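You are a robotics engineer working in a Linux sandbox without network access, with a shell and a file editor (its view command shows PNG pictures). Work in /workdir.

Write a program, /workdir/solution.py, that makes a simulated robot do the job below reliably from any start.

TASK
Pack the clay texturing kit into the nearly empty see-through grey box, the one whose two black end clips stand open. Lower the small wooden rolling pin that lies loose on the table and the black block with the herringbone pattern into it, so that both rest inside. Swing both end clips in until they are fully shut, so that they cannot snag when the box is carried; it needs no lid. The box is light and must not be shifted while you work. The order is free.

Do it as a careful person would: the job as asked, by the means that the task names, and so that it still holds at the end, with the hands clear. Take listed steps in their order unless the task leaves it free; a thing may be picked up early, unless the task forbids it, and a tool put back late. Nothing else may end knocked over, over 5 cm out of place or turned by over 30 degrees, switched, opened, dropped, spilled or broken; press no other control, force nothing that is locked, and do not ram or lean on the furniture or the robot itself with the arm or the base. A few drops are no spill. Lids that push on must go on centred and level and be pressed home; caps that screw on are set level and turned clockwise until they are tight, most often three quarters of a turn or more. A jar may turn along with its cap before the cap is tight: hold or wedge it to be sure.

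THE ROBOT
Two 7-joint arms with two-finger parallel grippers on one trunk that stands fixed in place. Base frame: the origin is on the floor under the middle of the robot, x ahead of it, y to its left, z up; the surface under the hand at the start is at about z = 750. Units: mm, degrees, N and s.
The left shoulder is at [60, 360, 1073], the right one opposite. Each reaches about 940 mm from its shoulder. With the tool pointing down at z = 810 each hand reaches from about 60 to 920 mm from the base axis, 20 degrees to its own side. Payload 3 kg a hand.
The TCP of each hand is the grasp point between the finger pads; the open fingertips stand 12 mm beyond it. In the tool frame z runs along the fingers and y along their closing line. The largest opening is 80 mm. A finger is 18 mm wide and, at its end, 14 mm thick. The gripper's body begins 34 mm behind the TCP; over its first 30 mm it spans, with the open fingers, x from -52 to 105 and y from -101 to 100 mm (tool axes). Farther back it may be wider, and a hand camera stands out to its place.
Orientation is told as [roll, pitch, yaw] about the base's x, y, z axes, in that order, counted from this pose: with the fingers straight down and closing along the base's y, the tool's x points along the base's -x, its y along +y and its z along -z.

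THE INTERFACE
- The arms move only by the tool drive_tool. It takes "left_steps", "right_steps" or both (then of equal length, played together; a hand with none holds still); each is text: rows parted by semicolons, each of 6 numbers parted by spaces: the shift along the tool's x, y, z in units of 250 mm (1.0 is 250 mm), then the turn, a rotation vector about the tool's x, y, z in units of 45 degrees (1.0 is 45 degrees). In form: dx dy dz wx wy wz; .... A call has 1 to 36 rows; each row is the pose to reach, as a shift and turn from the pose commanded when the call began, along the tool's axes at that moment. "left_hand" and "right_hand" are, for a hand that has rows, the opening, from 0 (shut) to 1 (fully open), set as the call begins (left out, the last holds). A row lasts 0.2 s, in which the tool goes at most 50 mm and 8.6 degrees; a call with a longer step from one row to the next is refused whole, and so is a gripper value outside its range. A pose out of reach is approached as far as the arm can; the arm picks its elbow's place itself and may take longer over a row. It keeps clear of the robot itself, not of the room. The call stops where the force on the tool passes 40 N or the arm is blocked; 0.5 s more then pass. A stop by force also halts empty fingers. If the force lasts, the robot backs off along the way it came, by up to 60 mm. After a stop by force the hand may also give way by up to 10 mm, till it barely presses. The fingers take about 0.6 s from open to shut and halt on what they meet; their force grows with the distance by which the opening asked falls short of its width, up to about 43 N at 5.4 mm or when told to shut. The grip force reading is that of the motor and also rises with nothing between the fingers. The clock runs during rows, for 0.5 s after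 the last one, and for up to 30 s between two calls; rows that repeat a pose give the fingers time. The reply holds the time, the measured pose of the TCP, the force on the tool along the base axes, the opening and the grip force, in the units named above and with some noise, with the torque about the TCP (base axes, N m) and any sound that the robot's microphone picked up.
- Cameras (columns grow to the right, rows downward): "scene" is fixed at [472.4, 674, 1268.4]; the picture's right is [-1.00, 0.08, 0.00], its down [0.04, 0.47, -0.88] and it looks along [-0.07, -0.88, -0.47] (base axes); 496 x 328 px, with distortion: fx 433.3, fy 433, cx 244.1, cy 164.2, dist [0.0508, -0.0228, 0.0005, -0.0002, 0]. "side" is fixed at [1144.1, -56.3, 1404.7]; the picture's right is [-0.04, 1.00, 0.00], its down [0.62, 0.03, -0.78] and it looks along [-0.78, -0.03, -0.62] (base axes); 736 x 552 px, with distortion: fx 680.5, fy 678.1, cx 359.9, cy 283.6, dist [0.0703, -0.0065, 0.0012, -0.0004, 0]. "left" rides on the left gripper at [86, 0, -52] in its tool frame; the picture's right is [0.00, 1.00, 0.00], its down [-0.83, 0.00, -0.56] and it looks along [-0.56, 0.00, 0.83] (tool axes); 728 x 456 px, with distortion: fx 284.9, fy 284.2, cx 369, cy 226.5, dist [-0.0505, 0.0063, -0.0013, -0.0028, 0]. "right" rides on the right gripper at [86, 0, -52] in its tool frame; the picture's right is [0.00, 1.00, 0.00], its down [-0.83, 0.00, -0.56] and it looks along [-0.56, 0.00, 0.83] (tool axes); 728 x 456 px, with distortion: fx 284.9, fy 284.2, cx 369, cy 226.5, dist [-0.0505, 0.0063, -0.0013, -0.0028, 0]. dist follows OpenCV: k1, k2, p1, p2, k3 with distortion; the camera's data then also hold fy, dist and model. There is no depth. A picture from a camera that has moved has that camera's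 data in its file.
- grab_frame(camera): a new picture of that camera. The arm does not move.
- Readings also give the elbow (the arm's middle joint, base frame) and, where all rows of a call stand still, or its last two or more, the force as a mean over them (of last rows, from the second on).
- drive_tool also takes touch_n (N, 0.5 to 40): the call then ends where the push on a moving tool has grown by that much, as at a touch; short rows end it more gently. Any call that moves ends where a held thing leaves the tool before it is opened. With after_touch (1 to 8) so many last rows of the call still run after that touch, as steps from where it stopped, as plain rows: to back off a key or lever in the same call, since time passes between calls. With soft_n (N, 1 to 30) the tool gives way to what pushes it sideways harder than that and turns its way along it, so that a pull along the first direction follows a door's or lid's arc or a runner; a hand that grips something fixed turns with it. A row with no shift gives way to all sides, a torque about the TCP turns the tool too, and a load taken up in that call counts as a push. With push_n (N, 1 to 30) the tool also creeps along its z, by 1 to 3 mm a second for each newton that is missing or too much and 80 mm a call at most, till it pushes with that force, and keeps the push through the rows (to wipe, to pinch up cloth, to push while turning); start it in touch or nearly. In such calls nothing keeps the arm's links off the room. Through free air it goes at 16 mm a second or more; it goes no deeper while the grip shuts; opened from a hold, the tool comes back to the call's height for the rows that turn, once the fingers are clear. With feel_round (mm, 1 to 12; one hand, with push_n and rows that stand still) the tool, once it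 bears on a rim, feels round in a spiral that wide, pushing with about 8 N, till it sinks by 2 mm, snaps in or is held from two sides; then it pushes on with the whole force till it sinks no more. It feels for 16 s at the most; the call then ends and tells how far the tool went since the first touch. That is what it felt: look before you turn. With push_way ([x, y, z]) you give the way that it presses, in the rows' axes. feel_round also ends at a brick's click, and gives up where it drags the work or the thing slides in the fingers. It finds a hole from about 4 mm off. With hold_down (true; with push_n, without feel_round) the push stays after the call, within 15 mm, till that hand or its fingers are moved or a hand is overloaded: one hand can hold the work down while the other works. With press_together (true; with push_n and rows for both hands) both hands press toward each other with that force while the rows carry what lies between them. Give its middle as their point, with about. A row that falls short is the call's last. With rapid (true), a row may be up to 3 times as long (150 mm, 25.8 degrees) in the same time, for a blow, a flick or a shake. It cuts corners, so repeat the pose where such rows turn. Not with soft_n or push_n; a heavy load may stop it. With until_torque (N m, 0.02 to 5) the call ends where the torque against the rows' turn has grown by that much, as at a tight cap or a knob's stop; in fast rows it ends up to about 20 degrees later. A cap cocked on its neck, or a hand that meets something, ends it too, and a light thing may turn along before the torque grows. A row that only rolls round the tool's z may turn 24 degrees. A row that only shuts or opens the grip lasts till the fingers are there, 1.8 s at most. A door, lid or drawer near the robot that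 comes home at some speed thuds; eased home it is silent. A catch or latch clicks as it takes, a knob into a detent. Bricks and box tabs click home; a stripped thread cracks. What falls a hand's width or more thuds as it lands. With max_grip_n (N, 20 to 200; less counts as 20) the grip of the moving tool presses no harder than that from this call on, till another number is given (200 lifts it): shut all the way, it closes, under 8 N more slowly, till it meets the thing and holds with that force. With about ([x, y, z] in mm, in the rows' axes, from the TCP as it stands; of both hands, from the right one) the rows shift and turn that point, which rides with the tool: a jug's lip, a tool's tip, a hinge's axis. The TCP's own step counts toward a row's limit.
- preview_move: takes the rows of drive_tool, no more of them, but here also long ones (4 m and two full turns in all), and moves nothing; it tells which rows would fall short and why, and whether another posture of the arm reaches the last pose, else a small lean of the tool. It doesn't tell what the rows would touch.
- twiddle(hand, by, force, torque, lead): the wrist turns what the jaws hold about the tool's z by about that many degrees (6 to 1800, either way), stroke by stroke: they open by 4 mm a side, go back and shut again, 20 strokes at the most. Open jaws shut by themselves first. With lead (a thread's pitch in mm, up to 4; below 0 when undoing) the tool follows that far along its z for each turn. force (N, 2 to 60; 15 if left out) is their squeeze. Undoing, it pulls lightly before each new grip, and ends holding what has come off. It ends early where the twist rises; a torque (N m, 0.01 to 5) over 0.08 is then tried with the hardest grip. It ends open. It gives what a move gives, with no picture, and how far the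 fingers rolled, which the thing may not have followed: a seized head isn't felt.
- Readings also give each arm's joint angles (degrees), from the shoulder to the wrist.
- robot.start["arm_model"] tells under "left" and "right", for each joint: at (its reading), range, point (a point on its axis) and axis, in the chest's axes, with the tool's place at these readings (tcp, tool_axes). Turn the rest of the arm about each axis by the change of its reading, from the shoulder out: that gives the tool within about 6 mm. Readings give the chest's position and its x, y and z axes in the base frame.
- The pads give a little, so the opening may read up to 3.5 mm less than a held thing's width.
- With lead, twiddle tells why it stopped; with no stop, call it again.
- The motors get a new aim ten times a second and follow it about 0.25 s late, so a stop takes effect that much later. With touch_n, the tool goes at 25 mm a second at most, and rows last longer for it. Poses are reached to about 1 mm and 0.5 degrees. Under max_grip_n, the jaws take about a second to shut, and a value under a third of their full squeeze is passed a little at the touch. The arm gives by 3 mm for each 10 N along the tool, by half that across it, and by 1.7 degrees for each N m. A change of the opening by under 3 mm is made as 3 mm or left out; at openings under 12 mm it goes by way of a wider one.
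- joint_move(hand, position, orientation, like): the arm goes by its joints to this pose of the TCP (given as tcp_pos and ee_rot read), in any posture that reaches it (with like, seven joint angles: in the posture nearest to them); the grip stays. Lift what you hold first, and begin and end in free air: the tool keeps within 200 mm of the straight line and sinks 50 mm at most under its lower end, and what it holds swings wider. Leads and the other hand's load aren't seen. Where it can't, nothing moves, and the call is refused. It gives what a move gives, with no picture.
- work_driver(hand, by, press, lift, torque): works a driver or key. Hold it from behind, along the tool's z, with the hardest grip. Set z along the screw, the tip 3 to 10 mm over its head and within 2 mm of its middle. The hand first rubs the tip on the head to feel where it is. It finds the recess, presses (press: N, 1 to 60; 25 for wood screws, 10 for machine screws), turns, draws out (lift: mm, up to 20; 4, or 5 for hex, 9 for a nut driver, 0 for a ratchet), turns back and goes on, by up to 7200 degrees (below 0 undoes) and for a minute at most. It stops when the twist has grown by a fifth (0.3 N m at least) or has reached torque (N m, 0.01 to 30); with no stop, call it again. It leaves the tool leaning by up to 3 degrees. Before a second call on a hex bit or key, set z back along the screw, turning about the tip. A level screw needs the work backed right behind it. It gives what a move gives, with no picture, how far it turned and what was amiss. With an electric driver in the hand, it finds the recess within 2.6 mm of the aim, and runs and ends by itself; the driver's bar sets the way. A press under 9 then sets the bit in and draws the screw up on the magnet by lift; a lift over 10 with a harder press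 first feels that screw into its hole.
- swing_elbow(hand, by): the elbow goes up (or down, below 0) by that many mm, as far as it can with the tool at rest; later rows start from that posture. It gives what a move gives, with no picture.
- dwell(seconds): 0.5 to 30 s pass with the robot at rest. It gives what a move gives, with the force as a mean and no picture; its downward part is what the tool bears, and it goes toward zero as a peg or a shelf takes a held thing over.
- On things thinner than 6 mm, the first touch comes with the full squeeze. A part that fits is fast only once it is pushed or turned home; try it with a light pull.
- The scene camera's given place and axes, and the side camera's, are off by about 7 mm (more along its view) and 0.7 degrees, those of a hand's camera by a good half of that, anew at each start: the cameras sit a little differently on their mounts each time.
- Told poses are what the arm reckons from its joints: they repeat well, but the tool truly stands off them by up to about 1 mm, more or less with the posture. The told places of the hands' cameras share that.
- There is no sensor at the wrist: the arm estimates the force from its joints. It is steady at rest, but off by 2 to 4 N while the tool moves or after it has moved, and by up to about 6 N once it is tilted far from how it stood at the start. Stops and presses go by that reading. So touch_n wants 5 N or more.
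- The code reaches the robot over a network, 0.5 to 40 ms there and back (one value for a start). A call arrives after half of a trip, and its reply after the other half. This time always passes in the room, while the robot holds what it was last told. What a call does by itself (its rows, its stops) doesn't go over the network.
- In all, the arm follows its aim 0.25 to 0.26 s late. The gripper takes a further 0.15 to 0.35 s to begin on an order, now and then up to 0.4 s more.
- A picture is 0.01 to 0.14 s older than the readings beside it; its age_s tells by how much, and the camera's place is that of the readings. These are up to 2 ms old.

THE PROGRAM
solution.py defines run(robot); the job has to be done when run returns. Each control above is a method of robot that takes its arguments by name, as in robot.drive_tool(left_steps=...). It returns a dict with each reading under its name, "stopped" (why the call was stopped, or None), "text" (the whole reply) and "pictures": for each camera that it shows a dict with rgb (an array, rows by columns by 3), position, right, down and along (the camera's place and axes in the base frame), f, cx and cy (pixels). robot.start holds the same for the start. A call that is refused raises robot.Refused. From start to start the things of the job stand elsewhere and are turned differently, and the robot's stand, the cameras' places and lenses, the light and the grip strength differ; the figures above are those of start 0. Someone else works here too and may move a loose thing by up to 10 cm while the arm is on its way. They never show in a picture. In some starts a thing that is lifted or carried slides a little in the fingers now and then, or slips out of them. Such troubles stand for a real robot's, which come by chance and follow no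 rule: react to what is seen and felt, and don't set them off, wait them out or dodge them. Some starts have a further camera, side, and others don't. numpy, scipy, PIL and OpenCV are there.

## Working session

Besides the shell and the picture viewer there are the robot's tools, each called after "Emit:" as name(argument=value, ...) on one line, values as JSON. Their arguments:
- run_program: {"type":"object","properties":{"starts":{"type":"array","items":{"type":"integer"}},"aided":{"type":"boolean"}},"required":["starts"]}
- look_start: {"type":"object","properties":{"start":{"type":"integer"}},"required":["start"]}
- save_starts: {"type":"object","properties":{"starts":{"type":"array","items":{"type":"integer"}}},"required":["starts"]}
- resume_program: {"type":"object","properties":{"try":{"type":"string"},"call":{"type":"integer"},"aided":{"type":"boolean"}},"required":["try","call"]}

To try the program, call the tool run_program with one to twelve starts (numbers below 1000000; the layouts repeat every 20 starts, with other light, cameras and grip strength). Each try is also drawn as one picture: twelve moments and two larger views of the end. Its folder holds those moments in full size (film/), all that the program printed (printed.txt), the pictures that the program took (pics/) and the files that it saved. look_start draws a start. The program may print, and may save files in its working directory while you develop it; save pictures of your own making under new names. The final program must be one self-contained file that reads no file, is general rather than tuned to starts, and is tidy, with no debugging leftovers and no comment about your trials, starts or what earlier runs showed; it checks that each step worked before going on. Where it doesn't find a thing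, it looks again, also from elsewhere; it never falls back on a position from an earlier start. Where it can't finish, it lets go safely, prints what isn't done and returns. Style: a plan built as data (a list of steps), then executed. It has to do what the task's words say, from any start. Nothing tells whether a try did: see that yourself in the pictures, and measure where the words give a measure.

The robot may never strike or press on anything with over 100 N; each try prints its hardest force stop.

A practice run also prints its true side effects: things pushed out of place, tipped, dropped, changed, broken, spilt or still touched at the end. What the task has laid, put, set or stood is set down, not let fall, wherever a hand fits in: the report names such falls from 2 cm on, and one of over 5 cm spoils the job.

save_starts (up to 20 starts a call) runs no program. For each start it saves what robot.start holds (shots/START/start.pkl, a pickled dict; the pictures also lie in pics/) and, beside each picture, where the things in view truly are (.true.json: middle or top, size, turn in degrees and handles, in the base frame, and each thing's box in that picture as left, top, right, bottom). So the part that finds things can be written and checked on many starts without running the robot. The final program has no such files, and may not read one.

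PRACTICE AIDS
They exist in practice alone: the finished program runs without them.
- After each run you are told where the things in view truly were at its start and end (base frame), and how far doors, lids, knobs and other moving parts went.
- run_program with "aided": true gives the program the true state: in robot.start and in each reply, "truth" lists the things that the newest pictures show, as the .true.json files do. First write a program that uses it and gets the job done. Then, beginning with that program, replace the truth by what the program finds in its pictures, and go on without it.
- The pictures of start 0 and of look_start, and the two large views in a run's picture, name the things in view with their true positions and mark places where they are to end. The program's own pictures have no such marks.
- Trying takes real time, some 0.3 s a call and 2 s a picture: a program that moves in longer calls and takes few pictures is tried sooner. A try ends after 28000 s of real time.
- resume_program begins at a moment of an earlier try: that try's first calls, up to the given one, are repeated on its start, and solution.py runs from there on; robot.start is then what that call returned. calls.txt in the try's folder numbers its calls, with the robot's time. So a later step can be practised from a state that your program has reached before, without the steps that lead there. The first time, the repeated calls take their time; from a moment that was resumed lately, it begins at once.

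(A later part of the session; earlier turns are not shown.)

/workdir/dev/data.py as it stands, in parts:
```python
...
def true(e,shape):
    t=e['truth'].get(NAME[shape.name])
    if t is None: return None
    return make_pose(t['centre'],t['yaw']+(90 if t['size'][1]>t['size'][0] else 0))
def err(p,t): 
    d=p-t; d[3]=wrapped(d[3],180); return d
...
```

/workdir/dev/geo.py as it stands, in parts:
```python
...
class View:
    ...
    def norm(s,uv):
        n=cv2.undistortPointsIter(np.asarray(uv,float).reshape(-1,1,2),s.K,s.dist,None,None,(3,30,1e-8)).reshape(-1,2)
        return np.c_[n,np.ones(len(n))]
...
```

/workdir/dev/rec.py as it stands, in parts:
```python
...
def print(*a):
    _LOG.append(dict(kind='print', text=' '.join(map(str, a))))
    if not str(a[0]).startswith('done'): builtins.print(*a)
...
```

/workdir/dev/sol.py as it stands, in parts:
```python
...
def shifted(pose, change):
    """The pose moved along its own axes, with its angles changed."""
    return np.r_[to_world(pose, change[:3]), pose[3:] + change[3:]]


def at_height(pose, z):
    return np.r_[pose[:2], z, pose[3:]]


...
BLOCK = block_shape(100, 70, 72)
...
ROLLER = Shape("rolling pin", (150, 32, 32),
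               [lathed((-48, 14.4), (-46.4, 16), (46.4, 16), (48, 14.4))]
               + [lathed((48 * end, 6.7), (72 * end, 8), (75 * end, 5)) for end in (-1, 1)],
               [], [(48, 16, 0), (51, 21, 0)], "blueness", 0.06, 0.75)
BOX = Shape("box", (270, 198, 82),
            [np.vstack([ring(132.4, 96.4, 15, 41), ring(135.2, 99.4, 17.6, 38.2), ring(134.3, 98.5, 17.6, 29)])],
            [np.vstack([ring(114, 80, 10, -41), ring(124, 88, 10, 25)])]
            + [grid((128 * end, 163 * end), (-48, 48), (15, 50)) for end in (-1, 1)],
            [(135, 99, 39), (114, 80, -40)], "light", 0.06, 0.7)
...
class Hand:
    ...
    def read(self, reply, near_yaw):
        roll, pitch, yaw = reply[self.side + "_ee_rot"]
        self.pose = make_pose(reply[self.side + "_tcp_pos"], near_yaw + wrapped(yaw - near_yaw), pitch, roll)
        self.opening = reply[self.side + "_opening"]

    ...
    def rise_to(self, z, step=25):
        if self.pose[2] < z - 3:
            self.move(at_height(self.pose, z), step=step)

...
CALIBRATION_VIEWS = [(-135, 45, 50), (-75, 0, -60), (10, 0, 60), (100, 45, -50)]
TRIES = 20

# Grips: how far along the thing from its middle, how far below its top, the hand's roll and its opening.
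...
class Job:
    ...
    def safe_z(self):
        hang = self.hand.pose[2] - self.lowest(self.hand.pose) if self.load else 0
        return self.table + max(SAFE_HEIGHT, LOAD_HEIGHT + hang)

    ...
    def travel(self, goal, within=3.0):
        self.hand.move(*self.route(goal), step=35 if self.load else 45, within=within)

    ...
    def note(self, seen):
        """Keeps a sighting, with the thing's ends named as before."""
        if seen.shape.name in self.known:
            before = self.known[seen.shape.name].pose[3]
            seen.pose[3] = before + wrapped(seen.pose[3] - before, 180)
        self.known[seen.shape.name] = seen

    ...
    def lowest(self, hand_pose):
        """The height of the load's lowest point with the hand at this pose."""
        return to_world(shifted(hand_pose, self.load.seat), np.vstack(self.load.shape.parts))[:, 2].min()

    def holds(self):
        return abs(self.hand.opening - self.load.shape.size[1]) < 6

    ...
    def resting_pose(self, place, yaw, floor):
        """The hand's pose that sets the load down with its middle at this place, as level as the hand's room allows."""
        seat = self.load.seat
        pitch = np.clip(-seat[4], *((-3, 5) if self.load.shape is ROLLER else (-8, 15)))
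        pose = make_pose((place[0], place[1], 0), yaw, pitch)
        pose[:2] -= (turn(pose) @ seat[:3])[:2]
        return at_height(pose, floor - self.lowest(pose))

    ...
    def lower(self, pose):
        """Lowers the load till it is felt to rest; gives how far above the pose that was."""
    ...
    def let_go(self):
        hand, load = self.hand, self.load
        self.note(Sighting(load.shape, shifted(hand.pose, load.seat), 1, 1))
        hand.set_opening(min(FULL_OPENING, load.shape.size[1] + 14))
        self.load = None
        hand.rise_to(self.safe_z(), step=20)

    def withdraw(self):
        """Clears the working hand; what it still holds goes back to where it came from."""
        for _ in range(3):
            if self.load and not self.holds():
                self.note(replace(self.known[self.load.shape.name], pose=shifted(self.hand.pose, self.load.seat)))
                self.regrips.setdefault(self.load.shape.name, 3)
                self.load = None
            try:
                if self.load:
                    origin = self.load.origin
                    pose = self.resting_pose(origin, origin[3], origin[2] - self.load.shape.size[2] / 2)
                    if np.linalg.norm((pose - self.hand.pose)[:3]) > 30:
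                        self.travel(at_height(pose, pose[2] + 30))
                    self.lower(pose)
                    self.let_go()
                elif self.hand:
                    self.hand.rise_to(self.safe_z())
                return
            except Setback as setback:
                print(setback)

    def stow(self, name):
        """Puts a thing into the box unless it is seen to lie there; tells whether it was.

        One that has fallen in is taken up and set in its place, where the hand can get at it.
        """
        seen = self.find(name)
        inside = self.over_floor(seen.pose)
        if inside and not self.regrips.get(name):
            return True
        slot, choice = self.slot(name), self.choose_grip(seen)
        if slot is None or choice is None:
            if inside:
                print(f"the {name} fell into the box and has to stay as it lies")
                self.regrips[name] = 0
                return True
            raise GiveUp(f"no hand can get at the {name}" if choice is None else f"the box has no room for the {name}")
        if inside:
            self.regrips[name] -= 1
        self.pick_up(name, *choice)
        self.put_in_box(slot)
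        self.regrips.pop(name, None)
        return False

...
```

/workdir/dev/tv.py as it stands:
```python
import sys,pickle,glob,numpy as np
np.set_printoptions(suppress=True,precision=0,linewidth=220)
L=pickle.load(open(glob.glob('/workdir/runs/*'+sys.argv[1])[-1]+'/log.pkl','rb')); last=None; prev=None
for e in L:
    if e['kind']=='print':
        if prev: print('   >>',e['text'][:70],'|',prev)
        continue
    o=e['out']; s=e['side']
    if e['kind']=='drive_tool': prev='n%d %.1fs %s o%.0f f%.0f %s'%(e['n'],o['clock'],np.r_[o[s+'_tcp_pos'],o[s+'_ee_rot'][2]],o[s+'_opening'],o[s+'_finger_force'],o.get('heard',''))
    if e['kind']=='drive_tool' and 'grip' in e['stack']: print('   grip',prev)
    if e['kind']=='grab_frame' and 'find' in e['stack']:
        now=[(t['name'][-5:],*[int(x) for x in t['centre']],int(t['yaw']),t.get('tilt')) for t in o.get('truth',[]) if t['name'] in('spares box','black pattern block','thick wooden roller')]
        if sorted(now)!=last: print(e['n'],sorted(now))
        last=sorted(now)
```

Emit:
run_program(starts=[41,42,46,48,52,57,43,49], aided=true)

```text
start 41: the program ran to its end; ended at 214 s after 121 calls; force stops 0; side effects: none; picture: runs/013_start41/film.png
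truly, at the start (base frame, mm): thick wooden roller middle [840.0, -175.0, 766.0], turned -90.0 degrees; spares box middle [650.0, 50.0, 791.0], turned 0.0 degrees; black pattern block middle [670.0, -250.0, 786.0], turned -90.0 degrees; spares box front clip middle [650.0, -101.0, 821.0], turned to 60.4 degrees (shut 0.0, open 120.0); spares box back clip middle [650.0, 201.0, 821.0], turned to 60.4 degrees (shut 0.0, open 120.0); black kidney rib middle [640.0, 118.0, 756.0]
truly, at the end (base frame, mm): thick wooden roller middle [651.0, 60.0, 770.0], turned 0.0 degrees; spares box middle [650.0, 50.0, 791.0], turned 0.0 degrees; black pattern block middle [650.0, -5.0, 790.0], turned -180.0 degrees; spares box front clip middle [650.0, -88.0, 829.0], turned to 0.0 degrees (shut 0.0, open 120.0); spares box back clip middle [650.0, 188.0, 829.0], turned to 0.0 degrees (shut 0.0, open 120.0)
truly, parts that move: spares box front clip turns from 0 (shut) to 120 (open) degrees: 60.4 at the start, 0 to 60.4 on the way, 0 at the end; spares box back clip turns from 0 (shut) to 120 (open) degrees: 60.4 at the start, 0 to 60.5 on the way, 0 at the end; kitchen scale tare button slides from 0 (shut) to 2 (open) mm: -0 at the start, -0 to -0 on the way, -0 at the end; lilac turntable turns from 0 (shut) to 360 (open) degrees: -0 at the start, -0 to -0 on the way, -0 at the end

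start 42: the program ran to its end; ended at 220 s after 122 calls; force stops 0; side effects: none; picture: runs/013_start42/film.png
truly, at the start (base frame, mm): thick wooden roller middle [790.0, -225.0, 766.0], turned -90.0 degrees; spares box middle [600.0, 0.0, 791.0], turned 0.0 degrees; black pattern block middle [620.0, -300.0, 786.0], turned -90.0 degrees; spares box front clip middle [600.0, -151.0, 821.0], turned to 60.4 degrees (shut 0.0, open 120.0); spares box back clip middle [600.0, 151.0, 821.0], turned to 60.4 degrees (shut 0.0, open 120.0); black kidney rib middle [590.0, 68.0, 756.0]
truly, at the end (base frame, mm): thick wooden roller middle [600.0, 7.0, 770.0], turned 0.0 degrees; spares box middle [600.0, 0.0, 791.0], turned 0.0 degrees; black pattern block middle [599.0, -55.0, 790.0], turned -179.0 degrees; spares box front clip middle [600.0, -138.0, 829.0], turned to 0.0 degrees (shut 0.0, open 120.0); spares box back clip middle [600.0, 138.0, 829.0], turned to 0.0 degrees (shut 0.0, open 120.0)
truly, parts that move: spares box front clip turns from 0 (shut) to 120 (open) degrees: 60.4 at the start, 0 to 60.4 on the way, 0 at the end; spares box back clip turns from 0 (shut) to 120 (open) degrees: 60.4 at the start, 0 to 60.5 on the way, 0 at the end; kitchen scale tare button slides from 0 (shut) to 2 (open) mm: -0 at the start, -0 to -0 on the way, -0 at the end; lilac turntable turns from 0 (shut) to 360 (open) degrees: -0 at the start, -0 to -0 on the way, -0 at the end

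start 46: the program ran to its end; ended at 232 s after 127 calls; force stops 0; side effects: none; picture: runs/013_start46/film.png
truly, at the start (base frame, mm): thick wooden roller middle [790.0, -275.0, 766.0], turned -90.0 degrees; spares box middle [600.0, -50.0, 791.0], turned 0.0 degrees; black pattern block middle [620.0, -350.0, 786.0], turned -90.0 degrees; spares box front clip middle [600.0, -201.0, 821.0], turned to 60.4 degrees (shut 0.0, open 120.0); spares box back clip middle [600.0, 101.0, 821.0], turned to 60.4 degrees (shut 0.0, open 120.0); black kidney rib middle [590.0, 18.0, 756.0]; kitchen scale tare button middle [768.0, 19.0, 769.0], slid to -0.0 (shut 0.0, open 2.0); rubber stamp middle [770.0, 330.0, 789.0], turned -90.0 degrees
truly, at the end (base frame, mm): thick wooden roller middle [600.0, -41.0, 770.0], turned 1.0 degrees; spares box middle [600.0, -50.0, 791.0], turned 0.0 degrees; black pattern block middle [600.0, -105.0, 790.0], turned 180.0 degrees; spares box front clip middle [600.0, -188.0, 829.0], turned to 0.0 degrees (shut 0.0, open 120.0); spares box back clip middle [600.0, 88.0, 829.0], turned to 0.0 degrees (shut 0.0, open 120.0)
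truly, parts that move: spares box front clip turns from 0 (shut) to 120 (open) degrees: 60.4 at the start, 0 to 60.4 on the way, 0 at the end; spares box back clip turns from 0 (shut) to 120 (open) degrees: 60.4 at the start, 0 to 60.5 on the way, 0 at the end; kitchen scale tare button slides from 0 (shut) to 2 (open) mm: -0 at the start, -0 to -0 on the way, -0 at the end; lilac turntable turns from 0 (shut) to 360 (open) degrees: -0 at the start, -0 to -0 on the way, -0 at the end
trying again: the block is no longer where it was seen

start 48: the program ran to its end; ended at 246 s after 145 calls; force stops 0; side effects: none; picture: runs/013_start48/film.png
truly, at the start (base frame, mm): thick wooden roller middle [790.0, -75.0, 766.0], turned -90.0 degrees; spares box middle [600.0, 150.0, 791.0], turned 0.0 degrees; black pattern block middle [620.0, -150.0, 786.0], turned -90.0 degrees; spares box front clip middle [600.0, -1.0, 821.0], turned to 60.4 degrees (shut 0.0, open 120.0); spares box back clip middle [600.0, 301.0, 821.0], turned to 60.4 degrees (shut 0.0, open 120.0); black kidney rib middle [590.0, 218.0, 756.0]; kitchen scale tare button middle [768.0, 219.0, 769.0], slid to -0.0 (shut 0.0, open 2.0)
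truly, at the end (base frame, mm): thick wooden roller middle [601.0, 162.0, 770.0], turned 0.0 degrees; spares box middle [600.0, 150.0, 791.0], turned 0.0 degrees; black pattern block middle [601.0, 95.0, 790.0], turned 180.0 degrees; spares box front clip middle [600.0, 12.0, 829.0], turned to 0.0 degrees (shut 0.0, open 120.0); spares box back clip middle [600.0, 288.0, 829.0], turned to 0.0 degrees (shut 0.0, open 120.0); blank tile middle [550.0, -600.0, 754.0], turned -90.0 degrees; black kidney rib middle [590.0, 218.0, 756.0]
truly, parts that move: spares box front clip turns from 0 (shut) to 120 (open) degrees: 60.4 at the start, 0 to 60.4 on the way, 0 at the end; spares box back clip turns from 0 (shut) to 120 (open) degrees: 60.4 at the start, 0 to 60.5 on the way, 0 at the end; kitchen scale tare button slides from 0 (shut) to 2 (open) mm: -0 at the start, -0 to -0 on the way, -0 at the end; lilac turntable turns from 0 (shut) to 360 (open) degrees: -0 at the start, -0 to -0 on the way, -0 at the end
trying again: the block is no longer where it was seen
trying again: the right hand was stopped: stopped in row 7 (right hand): the held thing left the tool; the commanded pose is now the measured one

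start 52: the program ran to its end; ended at 215 s after 122 calls; force stops 0; side effects: none; picture: runs/013_start52/film.png
truly, at the start (base frame, mm): thick wooden roller middle [790.0, -75.0, 766.0], turned -90.0 degrees; spares box middle [600.0, 150.0, 791.0], turned 0.0 degrees; black pattern block middle [620.0, -150.0, 786.0], turned -90.0 degrees; spares box front clip middle [600.0, -1.0, 821.0], turned to 60.4 degrees (shut 0.0, open 120.0); spares box back clip middle [600.0, 301.0, 821.0], turned to 60.4 degrees (shut 0.0, open 120.0); black kidney rib middle [590.0, 218.0, 756.0]; kitchen scale tare button middle [768.0, 219.0, 769.0], slid to -0.0 (shut 0.0, open 2.0); rubber stamp middle [770.0, 530.0, 789.0], turned -90.0 degrees; kitchen scale middle [850.0, 280.0, 759.0], turned -86.0 degrees; wooden stirring stick middle [800.0, 160.0, 754.0], turned 0.0 degrees
truly, at the end (base frame, mm): thick wooden roller middle [602.0, 160.0, 770.0], turned 0.0 degrees; spares box middle [600.0, 150.0, 791.0], turned 0.0 degrees; black pattern block middle [600.0, 94.0, 790.0], turned 180.0 degrees; spares box front clip middle [600.0, 12.0, 829.0], turned to 0.0 degrees (shut 0.0, open 120.0); spares box back clip middle [600.0, 288.0, 829.0], turned to 0.0 degrees (shut 0.0, open 120.0); blank tile middle [550.0, -600.0, 754.0], turned -90.0 degrees; black kidney rib middle [590.0, 218.0, 756.0]
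truly, parts that move: spares box front clip turns from 0 (shut) to 120 (open) degrees: 60.4 at the start, 0 to 60.4 on the way, 0 at the end; spares box back clip turns from 0 (shut) to 120 (open) degrees: 60.4 at the start, 0 to 60.5 on the way, 0 at the end; kitchen scale tare button slides from 0 (shut) to 2 (open) mm: -0 at the start, -0 to -0 on the way, -0 at the end; lilac turntable turns from 0 (shut) to 360 (open) degrees: -0 at the start, -0 to -0 on the way, -0 at the end

start 57: the program ran to its end; ended at 212 s after 117 calls; force stops 0; side effects: none; picture: runs/013_start57/film.png
truly, at the start (base frame, mm): thick wooden roller middle [690.0, -175.0, 766.0], turned -90.0 degrees; spares box middle [500.0, 50.0, 791.0], turned 0.0 degrees; black pattern block middle [520.0, -250.0, 786.0], turned -90.0 degrees; spares box front clip middle [500.0, -101.0, 821.0], turned to 60.4 degrees (shut 0.0, open 120.0); spares box back clip middle [500.0, 201.0, 821.0], turned to 60.4 degrees (shut 0.0, open 120.0); kitchen scale tare button middle [668.0, 119.0, 769.0], slid to -0.0 (shut 0.0, open 2.0); kitchen scale middle [750.0, 180.0, 759.0], turned -86.0 degrees; wooden stirring stick middle [700.0, 60.0, 754.0], turned 0.0 degrees; black kidney rib middle [490.0, 118.0, 756.0]; rubber stamp middle [670.0, 430.0, 789.0], turned -90.0 degrees; mixing cup middle [820.0, -30.0, 778.0], turned -90.0 degrees; leopard spotted pot middle [747.0, -537.0, 845.0], turned -90.0 degrees; order ticket middle [790.0, 430.0, 751.0], its own corners [[725.0, 472.0, 750.0], [730.0, 382.0, 750.0], [855.0, 388.0, 750.0], [850.0, 478.0, 750.0]], 100% lying open; black paint cup middle [850.0, -230.0, 778.0], turned -90.0 degrees; lilac turntable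 middle [739.0, -554.0, 782.0], turned to -0.0 degrees (shut 0.0, open 360.0)
truly, at the end (base frame, mm): thick wooden roller middle [501.0, 58.0, 770.0], turned 0.0 degrees; spares box middle [500.0, 50.0, 791.0], turned 0.0 degrees; black pattern block middle [500.0, -6.0, 790.0], turned 180.0 degrees; spares box front clip middle [500.0, -88.0, 829.0], turned to 0.0 degrees (shut 0.0, open 120.0); spares box back clip middle [500.0, 188.0, 829.0], turned to 0.0 degrees (shut 0.0, open 120.0); rubber stamp middle [670.0, 430.0, 789.0], turned -90.0 degrees; leopard spotted pot middle [747.0, -537.0, 845.0], turned -90.0 degrees
truly, parts that move: spares box front clip turns from 0 (shut) to 120 (open) degrees: 60.4 at the start, 0 to 60.4 on the way, 0 at the end; spares box back clip turns from 0 (shut) to 120 (open) degrees: 60.4 at the start, 0 to 60.5 on the way, 0 at the end; kitchen scale tare button slides from 0 (shut) to 2 (open) mm: -0 at the start, -0 to -0 on the way, -0 at the end; lilac turntable turns from 0 (shut) to 360 (open) degrees: -0 at the start, -0 to -0 on the way, -0 at the end

start 43: the program ran to its end; ended at 268 s after 149 calls; force stops 0; side effects: none; picture: runs/013_start43/film.png
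truly, at the start (base frame, mm): thick wooden roller middle [690.0, -175.0, 766.0], turned -90.0 degrees; spares box middle [500.0, 50.0, 791.0], turned 0.0 degrees; black pattern block middle [520.0, -250.0, 786.0], turned -90.0 degrees; spares box front clip middle [500.0, -101.0, 821.0], turned to 60.4 degrees (shut 0.0, open 120.0); spares box back clip middle [500.0, 201.0, 821.0], turned to 60.4 degrees (shut 0.0, open 120.0); black kidney rib middle [490.0, 118.0, 756.0]; kitchen scale tare button middle [668.0, 119.0, 769.0], slid to -0.0 (shut 0.0, open 2.0); wooden stirring stick middle [700.0, 60.0, 754.0], turned 0.0 degrees; kitchen scale middle [750.0, 180.0, 759.0], turned -86.0 degrees
truly, at the end (base frame, mm): thick wooden roller middle [500.0, 60.0, 770.0], turned 1.0 degrees; spares box middle [500.0, 50.0, 791.0], turned 0.0 degrees; black pattern block middle [500.0, -5.0, 790.0], turned -180.0 degrees; spares box front clip middle [500.0, -88.0, 829.0], turned to 0.0 degrees (shut 0.0, open 120.0); spares box back clip middle [500.0, 188.0, 829.0], turned to 0.0 degrees (shut 0.0, open 120.0); rubber stamp middle [670.0, 430.0, 789.0], turned -90.0 degrees; leopard spotted pot middle [747.0, -537.0, 845.0], turned -90.0 degrees
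truly, parts that move: spares box front clip turns from 0 (shut) to 120 (open) degrees: 60.4 at the start, 0 to 60.4 on the way, 0 at the end; spares box back clip turns from 0 (shut) to 120 (open) degrees: 60.4 at the start, 0 to 60.5 on the way, 0 at the end; kitchen scale tare button slides from 0 (shut) to 2 (open) mm: -0 at the start, -0 to -0 on the way, -0 at the end; lilac turntable turns from 0 (shut) to 360 (open) degrees: -0 at the start, -0 to -0 on the way, -0 at the end
trying again: the block has slid down in the fingers
trying again: the right hand was stopped: stopped in row 8 (right hand): the held thing left the tool; the commanded pose is now the measured one

start 49: the program ran to its end; ended at 223 s after 127 calls; force stops 0; side effects: none; picture: runs/013_start49/film.png
truly, at the start (base frame, mm): thick wooden roller middle [740.0, -75.0, 766.0], turned -90.0 degrees; spares box middle [550.0, 150.0, 791.0], turned 0.0 degrees; black pattern block middle [570.0, -150.0, 786.0], turned -90.0 degrees; spares box front clip middle [550.0, -1.0, 821.0], turned to 60.4 degrees (shut 0.0, open 120.0); spares box back clip middle [550.0, 301.0, 821.0], turned to 60.4 degrees (shut 0.0, open 120.0); black kidney rib middle [540.0, 218.0, 756.0]; kitchen scale tare button middle [718.0, 219.0, 769.0], slid to -0.0 (shut 0.0, open 2.0); wooden stirring stick middle [750.0, 160.0, 754.0], turned 0.0 degrees; black paint cup middle [900.0, -130.0, 778.0], turned -90.0 degrees; kitchen scale middle [800.0, 280.0, 759.0], turned -86.0 degrees; mixing cup middle [870.0, 70.0, 778.0], turned -90.0 degrees; leopard spotted pot middle [797.0, -437.0, 845.0], turned -90.0 degrees
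truly, at the end (base frame, mm): thick wooden roller middle [551.0, 160.0, 770.0], turned 1.0 degrees; spares box middle [550.0, 150.0, 791.0], turned 0.0 degrees; black pattern block middle [550.0, 95.0, 790.0], turned 0.0 degrees; spares box front clip middle [550.0, 12.0, 829.0], turned to 0.0 degrees (shut 0.0, open 120.0); spares box back clip middle [550.0, 288.0, 829.0], turned to 0.0 degrees (shut 0.0, open 120.0); blank tile middle [500.0, -600.0, 754.0], turned -90.0 degrees; black kidney rib middle [540.0, 218.0, 756.0]
truly, parts that move: spares box front clip turns from 0 (shut) to 120 (open) degrees: 60.4 at the start, 0 to 60.4 on the way, 0 at the end; spares box back clip turns from 0 (shut) to 120 (open) degrees: 60.4 at the start, 0 to 60.5 on the way, 0 at the end; kitchen scale tare button slides from 0 (shut) to 2 (open) mm: -0 at the start, -0 to -0 on the way, -0 at the end; lilac turntable turns from 0 (shut) to 360 (open) degrees: -0 at the start, -0 to -0 on the way, -0 at the end
trying again: the block is no longer where it was seen
```

```bash
cd /workdir/dev; python tv.py 013_start43 | grep -v done | cut -c1-170;  T=1 python lv.py 013_start43 | grep -B2 -A4 'slid down' | cut -c1-170; python tv.py 013_start48 | grep -v done| cut -c1-170; cat > stats.py <<'EOF'
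import sys,pickle,glob,numpy as np,itertools
from data import *
for run in sorted(glob.glob('/workdir/runs/'+sys.argv[1])):
    L=pickle.load(open(run+'/log.pkl','rb')); errs={}; clicks=[]; n=0; m={}
    for i,e in enumerate(L):
        if e['kind']=='drive_tool' and e['stack'][:2] in(['drive','shut_clip'],):
            n+=1
            if 'click' in str(e['out'].get('heard')): clicks.append(n); n=0
        if e['kind']=='grab_frame':
            nx=next((x for x in L[i+1:] if 'known' in x),e); e['truth']={t['name']:t for t in e['out'].get('truth',[])}
            for sh in (BOX,ROLLER,BLOCK):
                k=sh.name; where=next((w for w in('measure','put_in_box','shut_clip') if w in e['stack']),None)
                if where and k in e['known'] and (e['known'][k][0]!=nx['known'][k][0]).any():
                    m[k]=min(m.get(k,1),nx['known'][k][1])
                    if true(e,sh) is not None: errs[k]=np.maximum(errs.get(k,0),abs(err(nx['known'][k][0],true(e,sh))[:4]))
    print(run[14:],'table %.1f'%L[-2].get('table',L[-3].get('table',0)),clicks,' '.join('%s %s m%.2f'%(k[:3],errs.get(k,np.zeros(0)).round(1),m[k]) for k in m))
EOF
python stats.py '013*'
```

```text
4 [('block', 520, -250, 786, -90, 0), ('oller', 690, -175, 766, -90, 0), ('s box', 500, 50, 791, 0, 0)]
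   grip n29 51.7s [ 691. -205.  768.  -90.] o32 f39 
45 [('block', 520, -250, 786, -90, 0), ('oller', 500, 60, 770, 1, 0), ('s box', 500, 50, 791, 0, 0)]
   grip n57 98.3s [ 521. -248.  808.   90.] o70 f39 
   >> trying again: the block has slid down in the fingers | n58 100.6s [ 522. -248.  824.   90.] o70 f39 
65 [('block', 521, -250, 786, -90, 0), ('oller', 500, 60, 770, 1, 0), ('s box', 500, 50, 791, 0, 0)]
   grip n73 125.3s [ 521. -248.  808.   90.] o70 f39 
   >> trying again: the right hand was stopped: stopped in row 8 (right hand | n76 128.9s [ 522. -248.  930.   90.] o60 f0 thud
79 [('block', 523, -249, 786, -89, 0), ('oller', 500, 60, 770, 1, 0), ('s box', 500, 50, 791, 0, 0)]
   grip n88 150.7s [ 524. -247.  808.   91.] o70 f39 
104 [('block', 500, -5, 790, -180, 0), ('oller', 500, 60, 770, 1, 0), ('s box', 500, 50, 791, 0, 0)]
58 101s r pick_up/rise_to/move [ 521.5 -247.5  824.5   90.     0.    -0.4] o70 [0 2 3]  
59    look r pick_up Tblock [ 521. -250.  786.  -90.] t0 | Trolli [500.  60. 770.   1.] t0 seat [  0.2  -1.1 -39.4   0.7]
   >> trying again: the block has slid down in the fingers
60 102s r withdraw/lower [ 521.4 -247.6  824.6   90.    -0.1   -0.2] o70 [1 2 1] stopped in row 2 (right hand): the force on the tool changed 
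61 103s r withdraw/let_go/set_opening [ 521.4 -247.8  824.6   90.    -0.4    0. ] o80 [0 2 1]  
62 106s r withdraw/let_go/rise_to/move [ 521.2 -248.   929.2   90.    -0.4    0.1] o80 [-1  1 -1]  
64 111s r find/go_and_see/travel/move [ 569.8 -246.8 1048.9    0.4   21.9    0.1] o80 [-1  1 -1]  
4 [('block', 620, -150, 786, -90, 0), ('oller', 790, -75, 766, -90, 0), ('s box', 600, 150, 791, 0, 0)]
   grip n29 47.3s [ 791. -107.  768.  -90.] o32 f43 
46 [('block', 620, -150, 786, -90, 0), ('oller', 601, 162, 770, 0, 0), ('s box', 600, 150, 791, 0, 0)]
   >> trying again: the block is no longer where it was seen | n54 90.4s [ 621. -151.  846.   90.] o80 f0 
59 [('block', 671, -181, 786, -91, 0), ('oller', 601, 162, 770, 0, 0), ('s box', 600, 150, 791, 0, 0)]
   grip n67 110.9s [ 672. -182.  809.   89.] o70 f43 
   >> trying again: the right hand was stopped: stopped in row 7 (right hand | n72 116.4s [ 672. -181.  930.    6.] o34 f0 thud
75 [('block', 669, -177, 786, -150, 0), ('oller', 601, 162, 770, 0, 0), ('s box', 600, 150, 791, 0, 0)]
   grip n84 131.0s [ 671. -178.  808.   30.] o70 f43 
100 [('block', 601, 95, 790, 180, 0), ('oller', 601, 162, 770, 0, 0), ('s box', 600, 150, 791, 0, 0)]
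013_start41 table 750.6 [3, 5] rol [1.2 0.9 0.9 0.2] m0.94 box [1.3 1.2 0.8 0.2] m0.80 blo [1.1 1.8 0.8 0.1] m0.86
013_start42 table 750.5 [4, 3] rol [0.9 2.7 0.4 0.2] m0.93 box [1.9 2.7 0.5 0.1] m0.81 blo [0.5 1.9 1.7 0.3] m0.90
013_start43 table 750.2 [3, 3] rol [1.1 0.6 0.5 0.1] m0.98 box [1.5 1.3 0.4 0.2] m0.78 blo [1.4 2.6 2.1 0.4] m0.89
013_start46 table 750.3 [3, 3] rol [1.1 0.2 0.7 0.2] m0.97 box [1.3 1.4 0.4 0.3] m0.82 blo [0.9 1.8 2.2 0.3] m0.91
013_start48 table 750.8 [4, 2] rol [0.8 1.4 0.7 0.2] m0.93 box [1.6 1.8 0.8 0.2] m0.81 blo [1.8 1.5 2.  0.6] m0.72
013_start49 table 750.4 [4, 2] rol [1.1 1.3 0.5 0.2] m0.98 box [1.  1.7 0.4 0.2] m0.83 blo [1.4 3.  2.2 0.7] m0.77
013_start52 table 750.8 [4, 3] rol [1.4 1.5 0.7 0.1] m0.93 box [1.8 2.4 0.8 0.2] m0.81 blo [0.6 1.8 1.9 0.1] m0.90
013_start57 table 750.5 [2, 3] rol [0.8 1.4 0.8 0.1] m0.90 box [1.1 1.6 0.5 0.1] m0.80 blo [1.7 1.8 1.7 0.1] m0.89
```

```bash
cd /workdir/dev; python - <<'EOF'
s=open('sol.py').read()
a=s.index('    def withdraw(self):'); b=s.index('    def stow(self')
s=s[:a]+'''    def put_back(self, to_origin):
        """Sets the load down where it came from, or else straight below the hand."""
        hand, origin = self.hand, self.load.origin
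        if to_origin:
            pose = self.resting_pose(origin, origin[3], origin[2] - self.load.shape.size[2] / 2)
            if np.linalg.norm((pose - hand.pose)[:3]) > 30:
                self.travel(at_height(pose, pose[2] + 30))
        else:
            pose = at_height(hand.pose, hand.pose[2] + self.table - self.lowest(hand.pose))
        self.lower(pose)
        self.let_go()

    def withdraw(self):
        """Leaves the working hand empty and clear of everything."""
        for to_origin in (True, True, False):
            if self.load and not self.holds():
                name = self.load.shape.name
                self.note(replace(self.known[name], pose=shifted(self.hand.pose, self.load.seat)))
                self.regrips.setdefault(name, REGRIPS)
                self.load = None
            try:
                if self.load:
                    self.put_back(to_origin)
                elif self.hand:
                    self.hand.rise_to(self.safe_z())
                return
            except (Setback, self.robot.Refused) as setback:
                print("while withdrawing:", setback)

'''+s[b:]
s=s.replace('''TRIES = 20
''','''TRIES = 20   # at one step of the plan
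REGRIPS = 3  # at a thing that has fallen into the box
''')
open('sol.py','w').write(s)
EOF
awk 'length>130{print FILENAME": "FNR": "length}' sol.py; sed -n '/^# -\+ the job/,/^    # -- moving things/p' sol.py
```

```text
sol.py: 86: 132
sol.py: 277: 132
sol.py: 450: 137
sol.py: 526: 133
sol.py: 541: 147
sol.py: 672: 132
sol.py: 916: 132
# ---------------------------------------------------------------- the job

TABLE_Z = 750.0     # roughly; it is measured along with the box
SAFE_HEIGHT = 180   # of a travelling hand over the table
LOAD_HEIGHT = 120   # of a carried thing's lowest point over the table
SEARCH_SPOTS = [(600, -80), (600, 320), (600, -450), (380, -150), (820, -150), (820, 200), (380, 200)]
# Yaw from the middle of the wrist's range, tilt, and how far to the side of the box the camera aims.
CALIBRATION_VIEWS = [(-135, 45, 50), (-75, 0, -60), (10, 0, 60), (100, 45, -50)]
TRIES = 20   # at one step of the plan
REGRIPS = 3  # at a thing that has fallen into the box

# Grips: how far along the thing from its middle, how far below its top, the hand's roll and its opening.
# The pin is held off its middle, so that the camera too fits into the box; a roll lifts the hand over a neighbour.
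PIN_GRIPS = [(31, 13, 0, 55), (31, 10, 0, 44), (31, 10, 12, 44), (31, 10, -12, 44), (31, 7, 20, 42), (31, 7, -20, 42)]
BLOCK_GRIPS = [(0, 14, 0, 80), (0, 8, 0, 80), (20, 14, 0, 80), (-20, 14, 0, 80)]
PIN_SLOT = 10       # along the box, whose -x end is the clear one; the hand's body leaves little choice
BLOCK_SLOT = -55

CLIP_HINGE = np.array([137.5, 0.0, 23.0])
CLIP_SHUT_REACH = 146.5
# The fingertips' way, as (out, up) from the hinge: in under the clip however far it is open, up with it, then inward till it clicks.
CLIP_HOVER = (40, 100)
CLIP_APPROACH = [(44, -31), (9, -31)]
CLIP_SWING = [(11, -22), (15.5, -15), (18, -6), (18, 7), (15, 14.5), (13, 18)]
CLIP_PRESS = [(out, 19.5) for out in range(12, 5, -1)]
CLIP_RETREAT = [(30, 25), CLIP_HOVER]


def obstacle_points(seen):
    """Points on the top of a thing, or on the walls and clips of the box."""
    def patch(half_x, half_y, z):
        return grid(np.linspace(-half_x, half_x, int(half_x / 2)), np.linspace(-half_y, half_y, int(half_y / 2)), (z,))

    if seen.shape is not BOX:
        return to_world(seen.pose, patch(*np.array(seen.shape.size) / 2))
    rings = [p[(abs(p[:, :2]) >= p[-1, :2]).any(axis=1)] for p in (patch(135, 99, 41), patch(126, 91, 41), patch(119, 85, 0), patch(113, 79, -30))]
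    return to_world(seen.pose, np.vstack(rings + [patch(14, 43, 46) + (147 * end, 0, 0) for end in (-1, 1)]))


@dataclass
class Load:
    shape: Shape
    origin: np.ndarray  # where it was taken from
    seat: np.ndarray    # its pose in the hand


class Job:
    def __init__(self, robot):
        self.robot = robot
        self.hands = [Hand(robot, "right"), Hand(robot, "left")]
        self.hand = None
        self.table = TABLE_Z
        self.known = {}       # the last sighting of each thing, by name
        self.handled = set()
        self.regrips = {}     # how often a thing that was lost may still be taken up again inside the box
        self.load = None

    @property
    def box(self):
        return self.known[BOX.name].pose

    # -- getting about

    def safe_z(self):
        hang = self.hand.pose[2] - self.lowest(self.hand.pose) if self.load else 0
        return self.table + max(SAFE_HEIGHT, LOAD_HEIGHT + hang)

    def route(self, goal):
        """A load is turned before it is carried, not while it hangs over the box's wall."""
        return self.hand.route(goal, self.safe_z(), turn_first=bool(self.load))

    def can_travel(self, goal, *further):
        return self.hand.reaches(self.route(goal) + list(further))

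    def travel(self, goal, within=3.0):
        self.hand.move(*self.route(goal), step=35 if self.load else 45, within=within)

    def park(self, hand):
        hand.move(*hand.route(make_pose((420, 400 * hand.sign, self.table + 350)), self.safe_z()), within=ROUGHLY)

    def use(self, hand):
        """Makes this the working hand, with the other one out of its way."""
        if hand is not self.hand:
            self.park(next(other for other in self.hands if other is not hand))
            self.hand = hand

    def hands_for(self, place, loyalty=150):
        """The hands, the one on this place's side first; the working hand's side is wider by loyalty."""
        bias = loyalty * self.hand.sign if self.hand else 0
        return self.hands[::-1] if place[1] + bias > 0 else self.hands

    def go_and_see(self, poses):
        """Takes the working hand to the first of these poses that it reaches; tells whether there was one."""
        pose = next((pose for pose in poses if self.hand.at_ease(pose) and self.can_travel(pose)), None)
        if pose is not None:
            self.travel(pose, ROUGHLY)
        return pose is not None

    # -- finding things

    def spread(self, name):
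        if not self.hand.calibrated:
            return ANY_HEIGHT
        return KNOWN_HEIGHT if name == BOX.name else NEAR_HEIGHT

    def slack(self, seen):
        """How much less of a thing's outline has to show; the black block is hard to tell from the grey box."""
        return 0.22 if seen.shape.name == BLOCK.name and self.over_floor(seen.pose) else 0.0

    def over_floor(self, pose):
        return BOX.name in self.known and (abs(to_local(self.box, pose[:3])[:2]) < (112, 78)).all()

    def at_rest(self, shape, pose):
        """The pose at the height where a thing rests there, on the table or on the box's floor."""
        return at_height(pose, self.table + FLOOR * (shape is not BOX and self.over_floor(pose)) + shape.size[2] / 2)

    def recognise(self, view, name):
        """Searches the whole picture for a thing and notes where it is.

        One that has been handled may have lost its marks (clips shut, pattern down): its shape near its last place will do.
        """
        handled = name in self.handled
        shapes = {BOX.name: [BOX], ROLLER.name: [ROLLER], BLOCK.name: [BLOCK] + [BLOCK_ON_END] * handled}[name]
        guesses = [(shape, guess) for shape in shapes for guess in rough_places(view, shape, self.table + shape.size[2] / 2)]
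        if name in self.known:
            guesses.append((self.known[name].shape, self.known[name].pose))
        found = [fit(shape, self.at_rest(shape, guess), [view], self.spread(name), reach=10) for shape, guess in guesses]
        for seen in sorted(found, key=lambda seen: -seen.match - 0.2 * seen.share):
            near = handled and np.linalg.norm((seen.pose - self.known[name].pose)[:2]) < 200
            if bears_its_marks(view, seen) or (near and seen.match > 0.75 - self.slack(seen) and seen.share > 0.35):
                self.note(seen)
                return True
        return False

    def note(self, seen):
        """Keeps a sighting, with the thing's ends named as before."""
        if seen.shape.name in self.known:
            before = self.known[seen.shape.name].pose[3]
            seen.pose[3] = before + wrapped(seen.pose[3] - before, 180)
        self.known[seen.shape.name] = seen

    def look(self):
        """A picture from the working hand; what it holds is measured and masked."""
        view = self.hand.look()
        if self.load:
            view.hide(self.measure_load(view), self.load.shape.parts)
        return view

    def find(self, name):
        """Looks for a thing where it was last seen, then from elsewhere."""
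        spots = [(self.known[other].pose[:2], 340, 22) for other in dict.fromkeys((name, BOX.name)) if other in self.known]
        for spot, distance, tilt in spots + 2 * [(spot, 450, 10) for spot in SEARCH_SPOTS]:
            self.use(self.hand if self.load else self.hands_for(spot, loyalty=280)[0])
            if not self.go_and_see(viewpoint(np.r_[spot, self.table + 40], distance, 0, lean) for lean in range(tilt, -25, -14)):
                continue
            view = self.look()
            others = [] if self.load else [other for other in (BOX.name, ROLLER.name, BLOCK.name) if other != name]
            for other in others:
                self.recognise(view, other)
            if self.recognise(view, name):
                return self.known[name]
        raise GiveUp(f"the {name} was not found")

    def still_there(self, view, name, share):
        """Measures a thing anew near where it was; tells whether it was there."""
        last = self.known[name]
        seen = max((fit(last.shape, last.pose, [view], self.spread(name), reach) for reach in (6, 16)), key=lambda seen: seen.match)
        there = seen.good(share, self.slack(seen))
        if there:
            self.note(seen)
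        return there

    def calibrate(self):
        """Views the box from all round, which fixes both its pose and how the camera sits on the hand."""
        hand = self.hand
        for _ in range(3):
            views = []
            for yaw, tilt, aside in CALIBRATION_VIEWS:
                aim = make_pose(self.box[:3] + (0, 0, 30), hand.middle_yaw(self.box) - hand.sign * yaw)
                stands = ((tilt, aside), (20, aside), (20, -aside), (-15, aside))
                if self.go_and_see(viewpoint(to_world(aim, (0, y, 0)), 270, aim[3], lean) for lean, y in stands):
                    views.append(hand.look())
            seen = fit(BOX, self.box, views, ANY_HEIGHT, reach=16, calibrate=True) if len(views) > 2 else None
            hand.calibrated = bool(seen) and seen.match > 0.6
            if hand.calibrated:
                self.note(seen)
                self.table = seen.pose[2] - BOX.size[2] / 2
                return views
            hand.mount[:] = 0
            self.find(BOX.name)
            self.use(hand)
        raise GiveUp("the box could not be measured")

    def make_ready(self, hand):
        self.use(hand)
        if not hand.calibrated:
            self.calibrate()

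    def measure_box(self):
        """Fixes the box's pose, with its x toward the end where something lies in it already."""
        self.find(BOX.name)
        views = self.calibrate()
        self.handled.add(BOX.name)
        if np.median([floor_clutter(view, self.box, -1) - floor_clutter(view, self.box, 1) for view in views]) > 0:
            self.box[3] += 180
        return True

    # -- moving things
```

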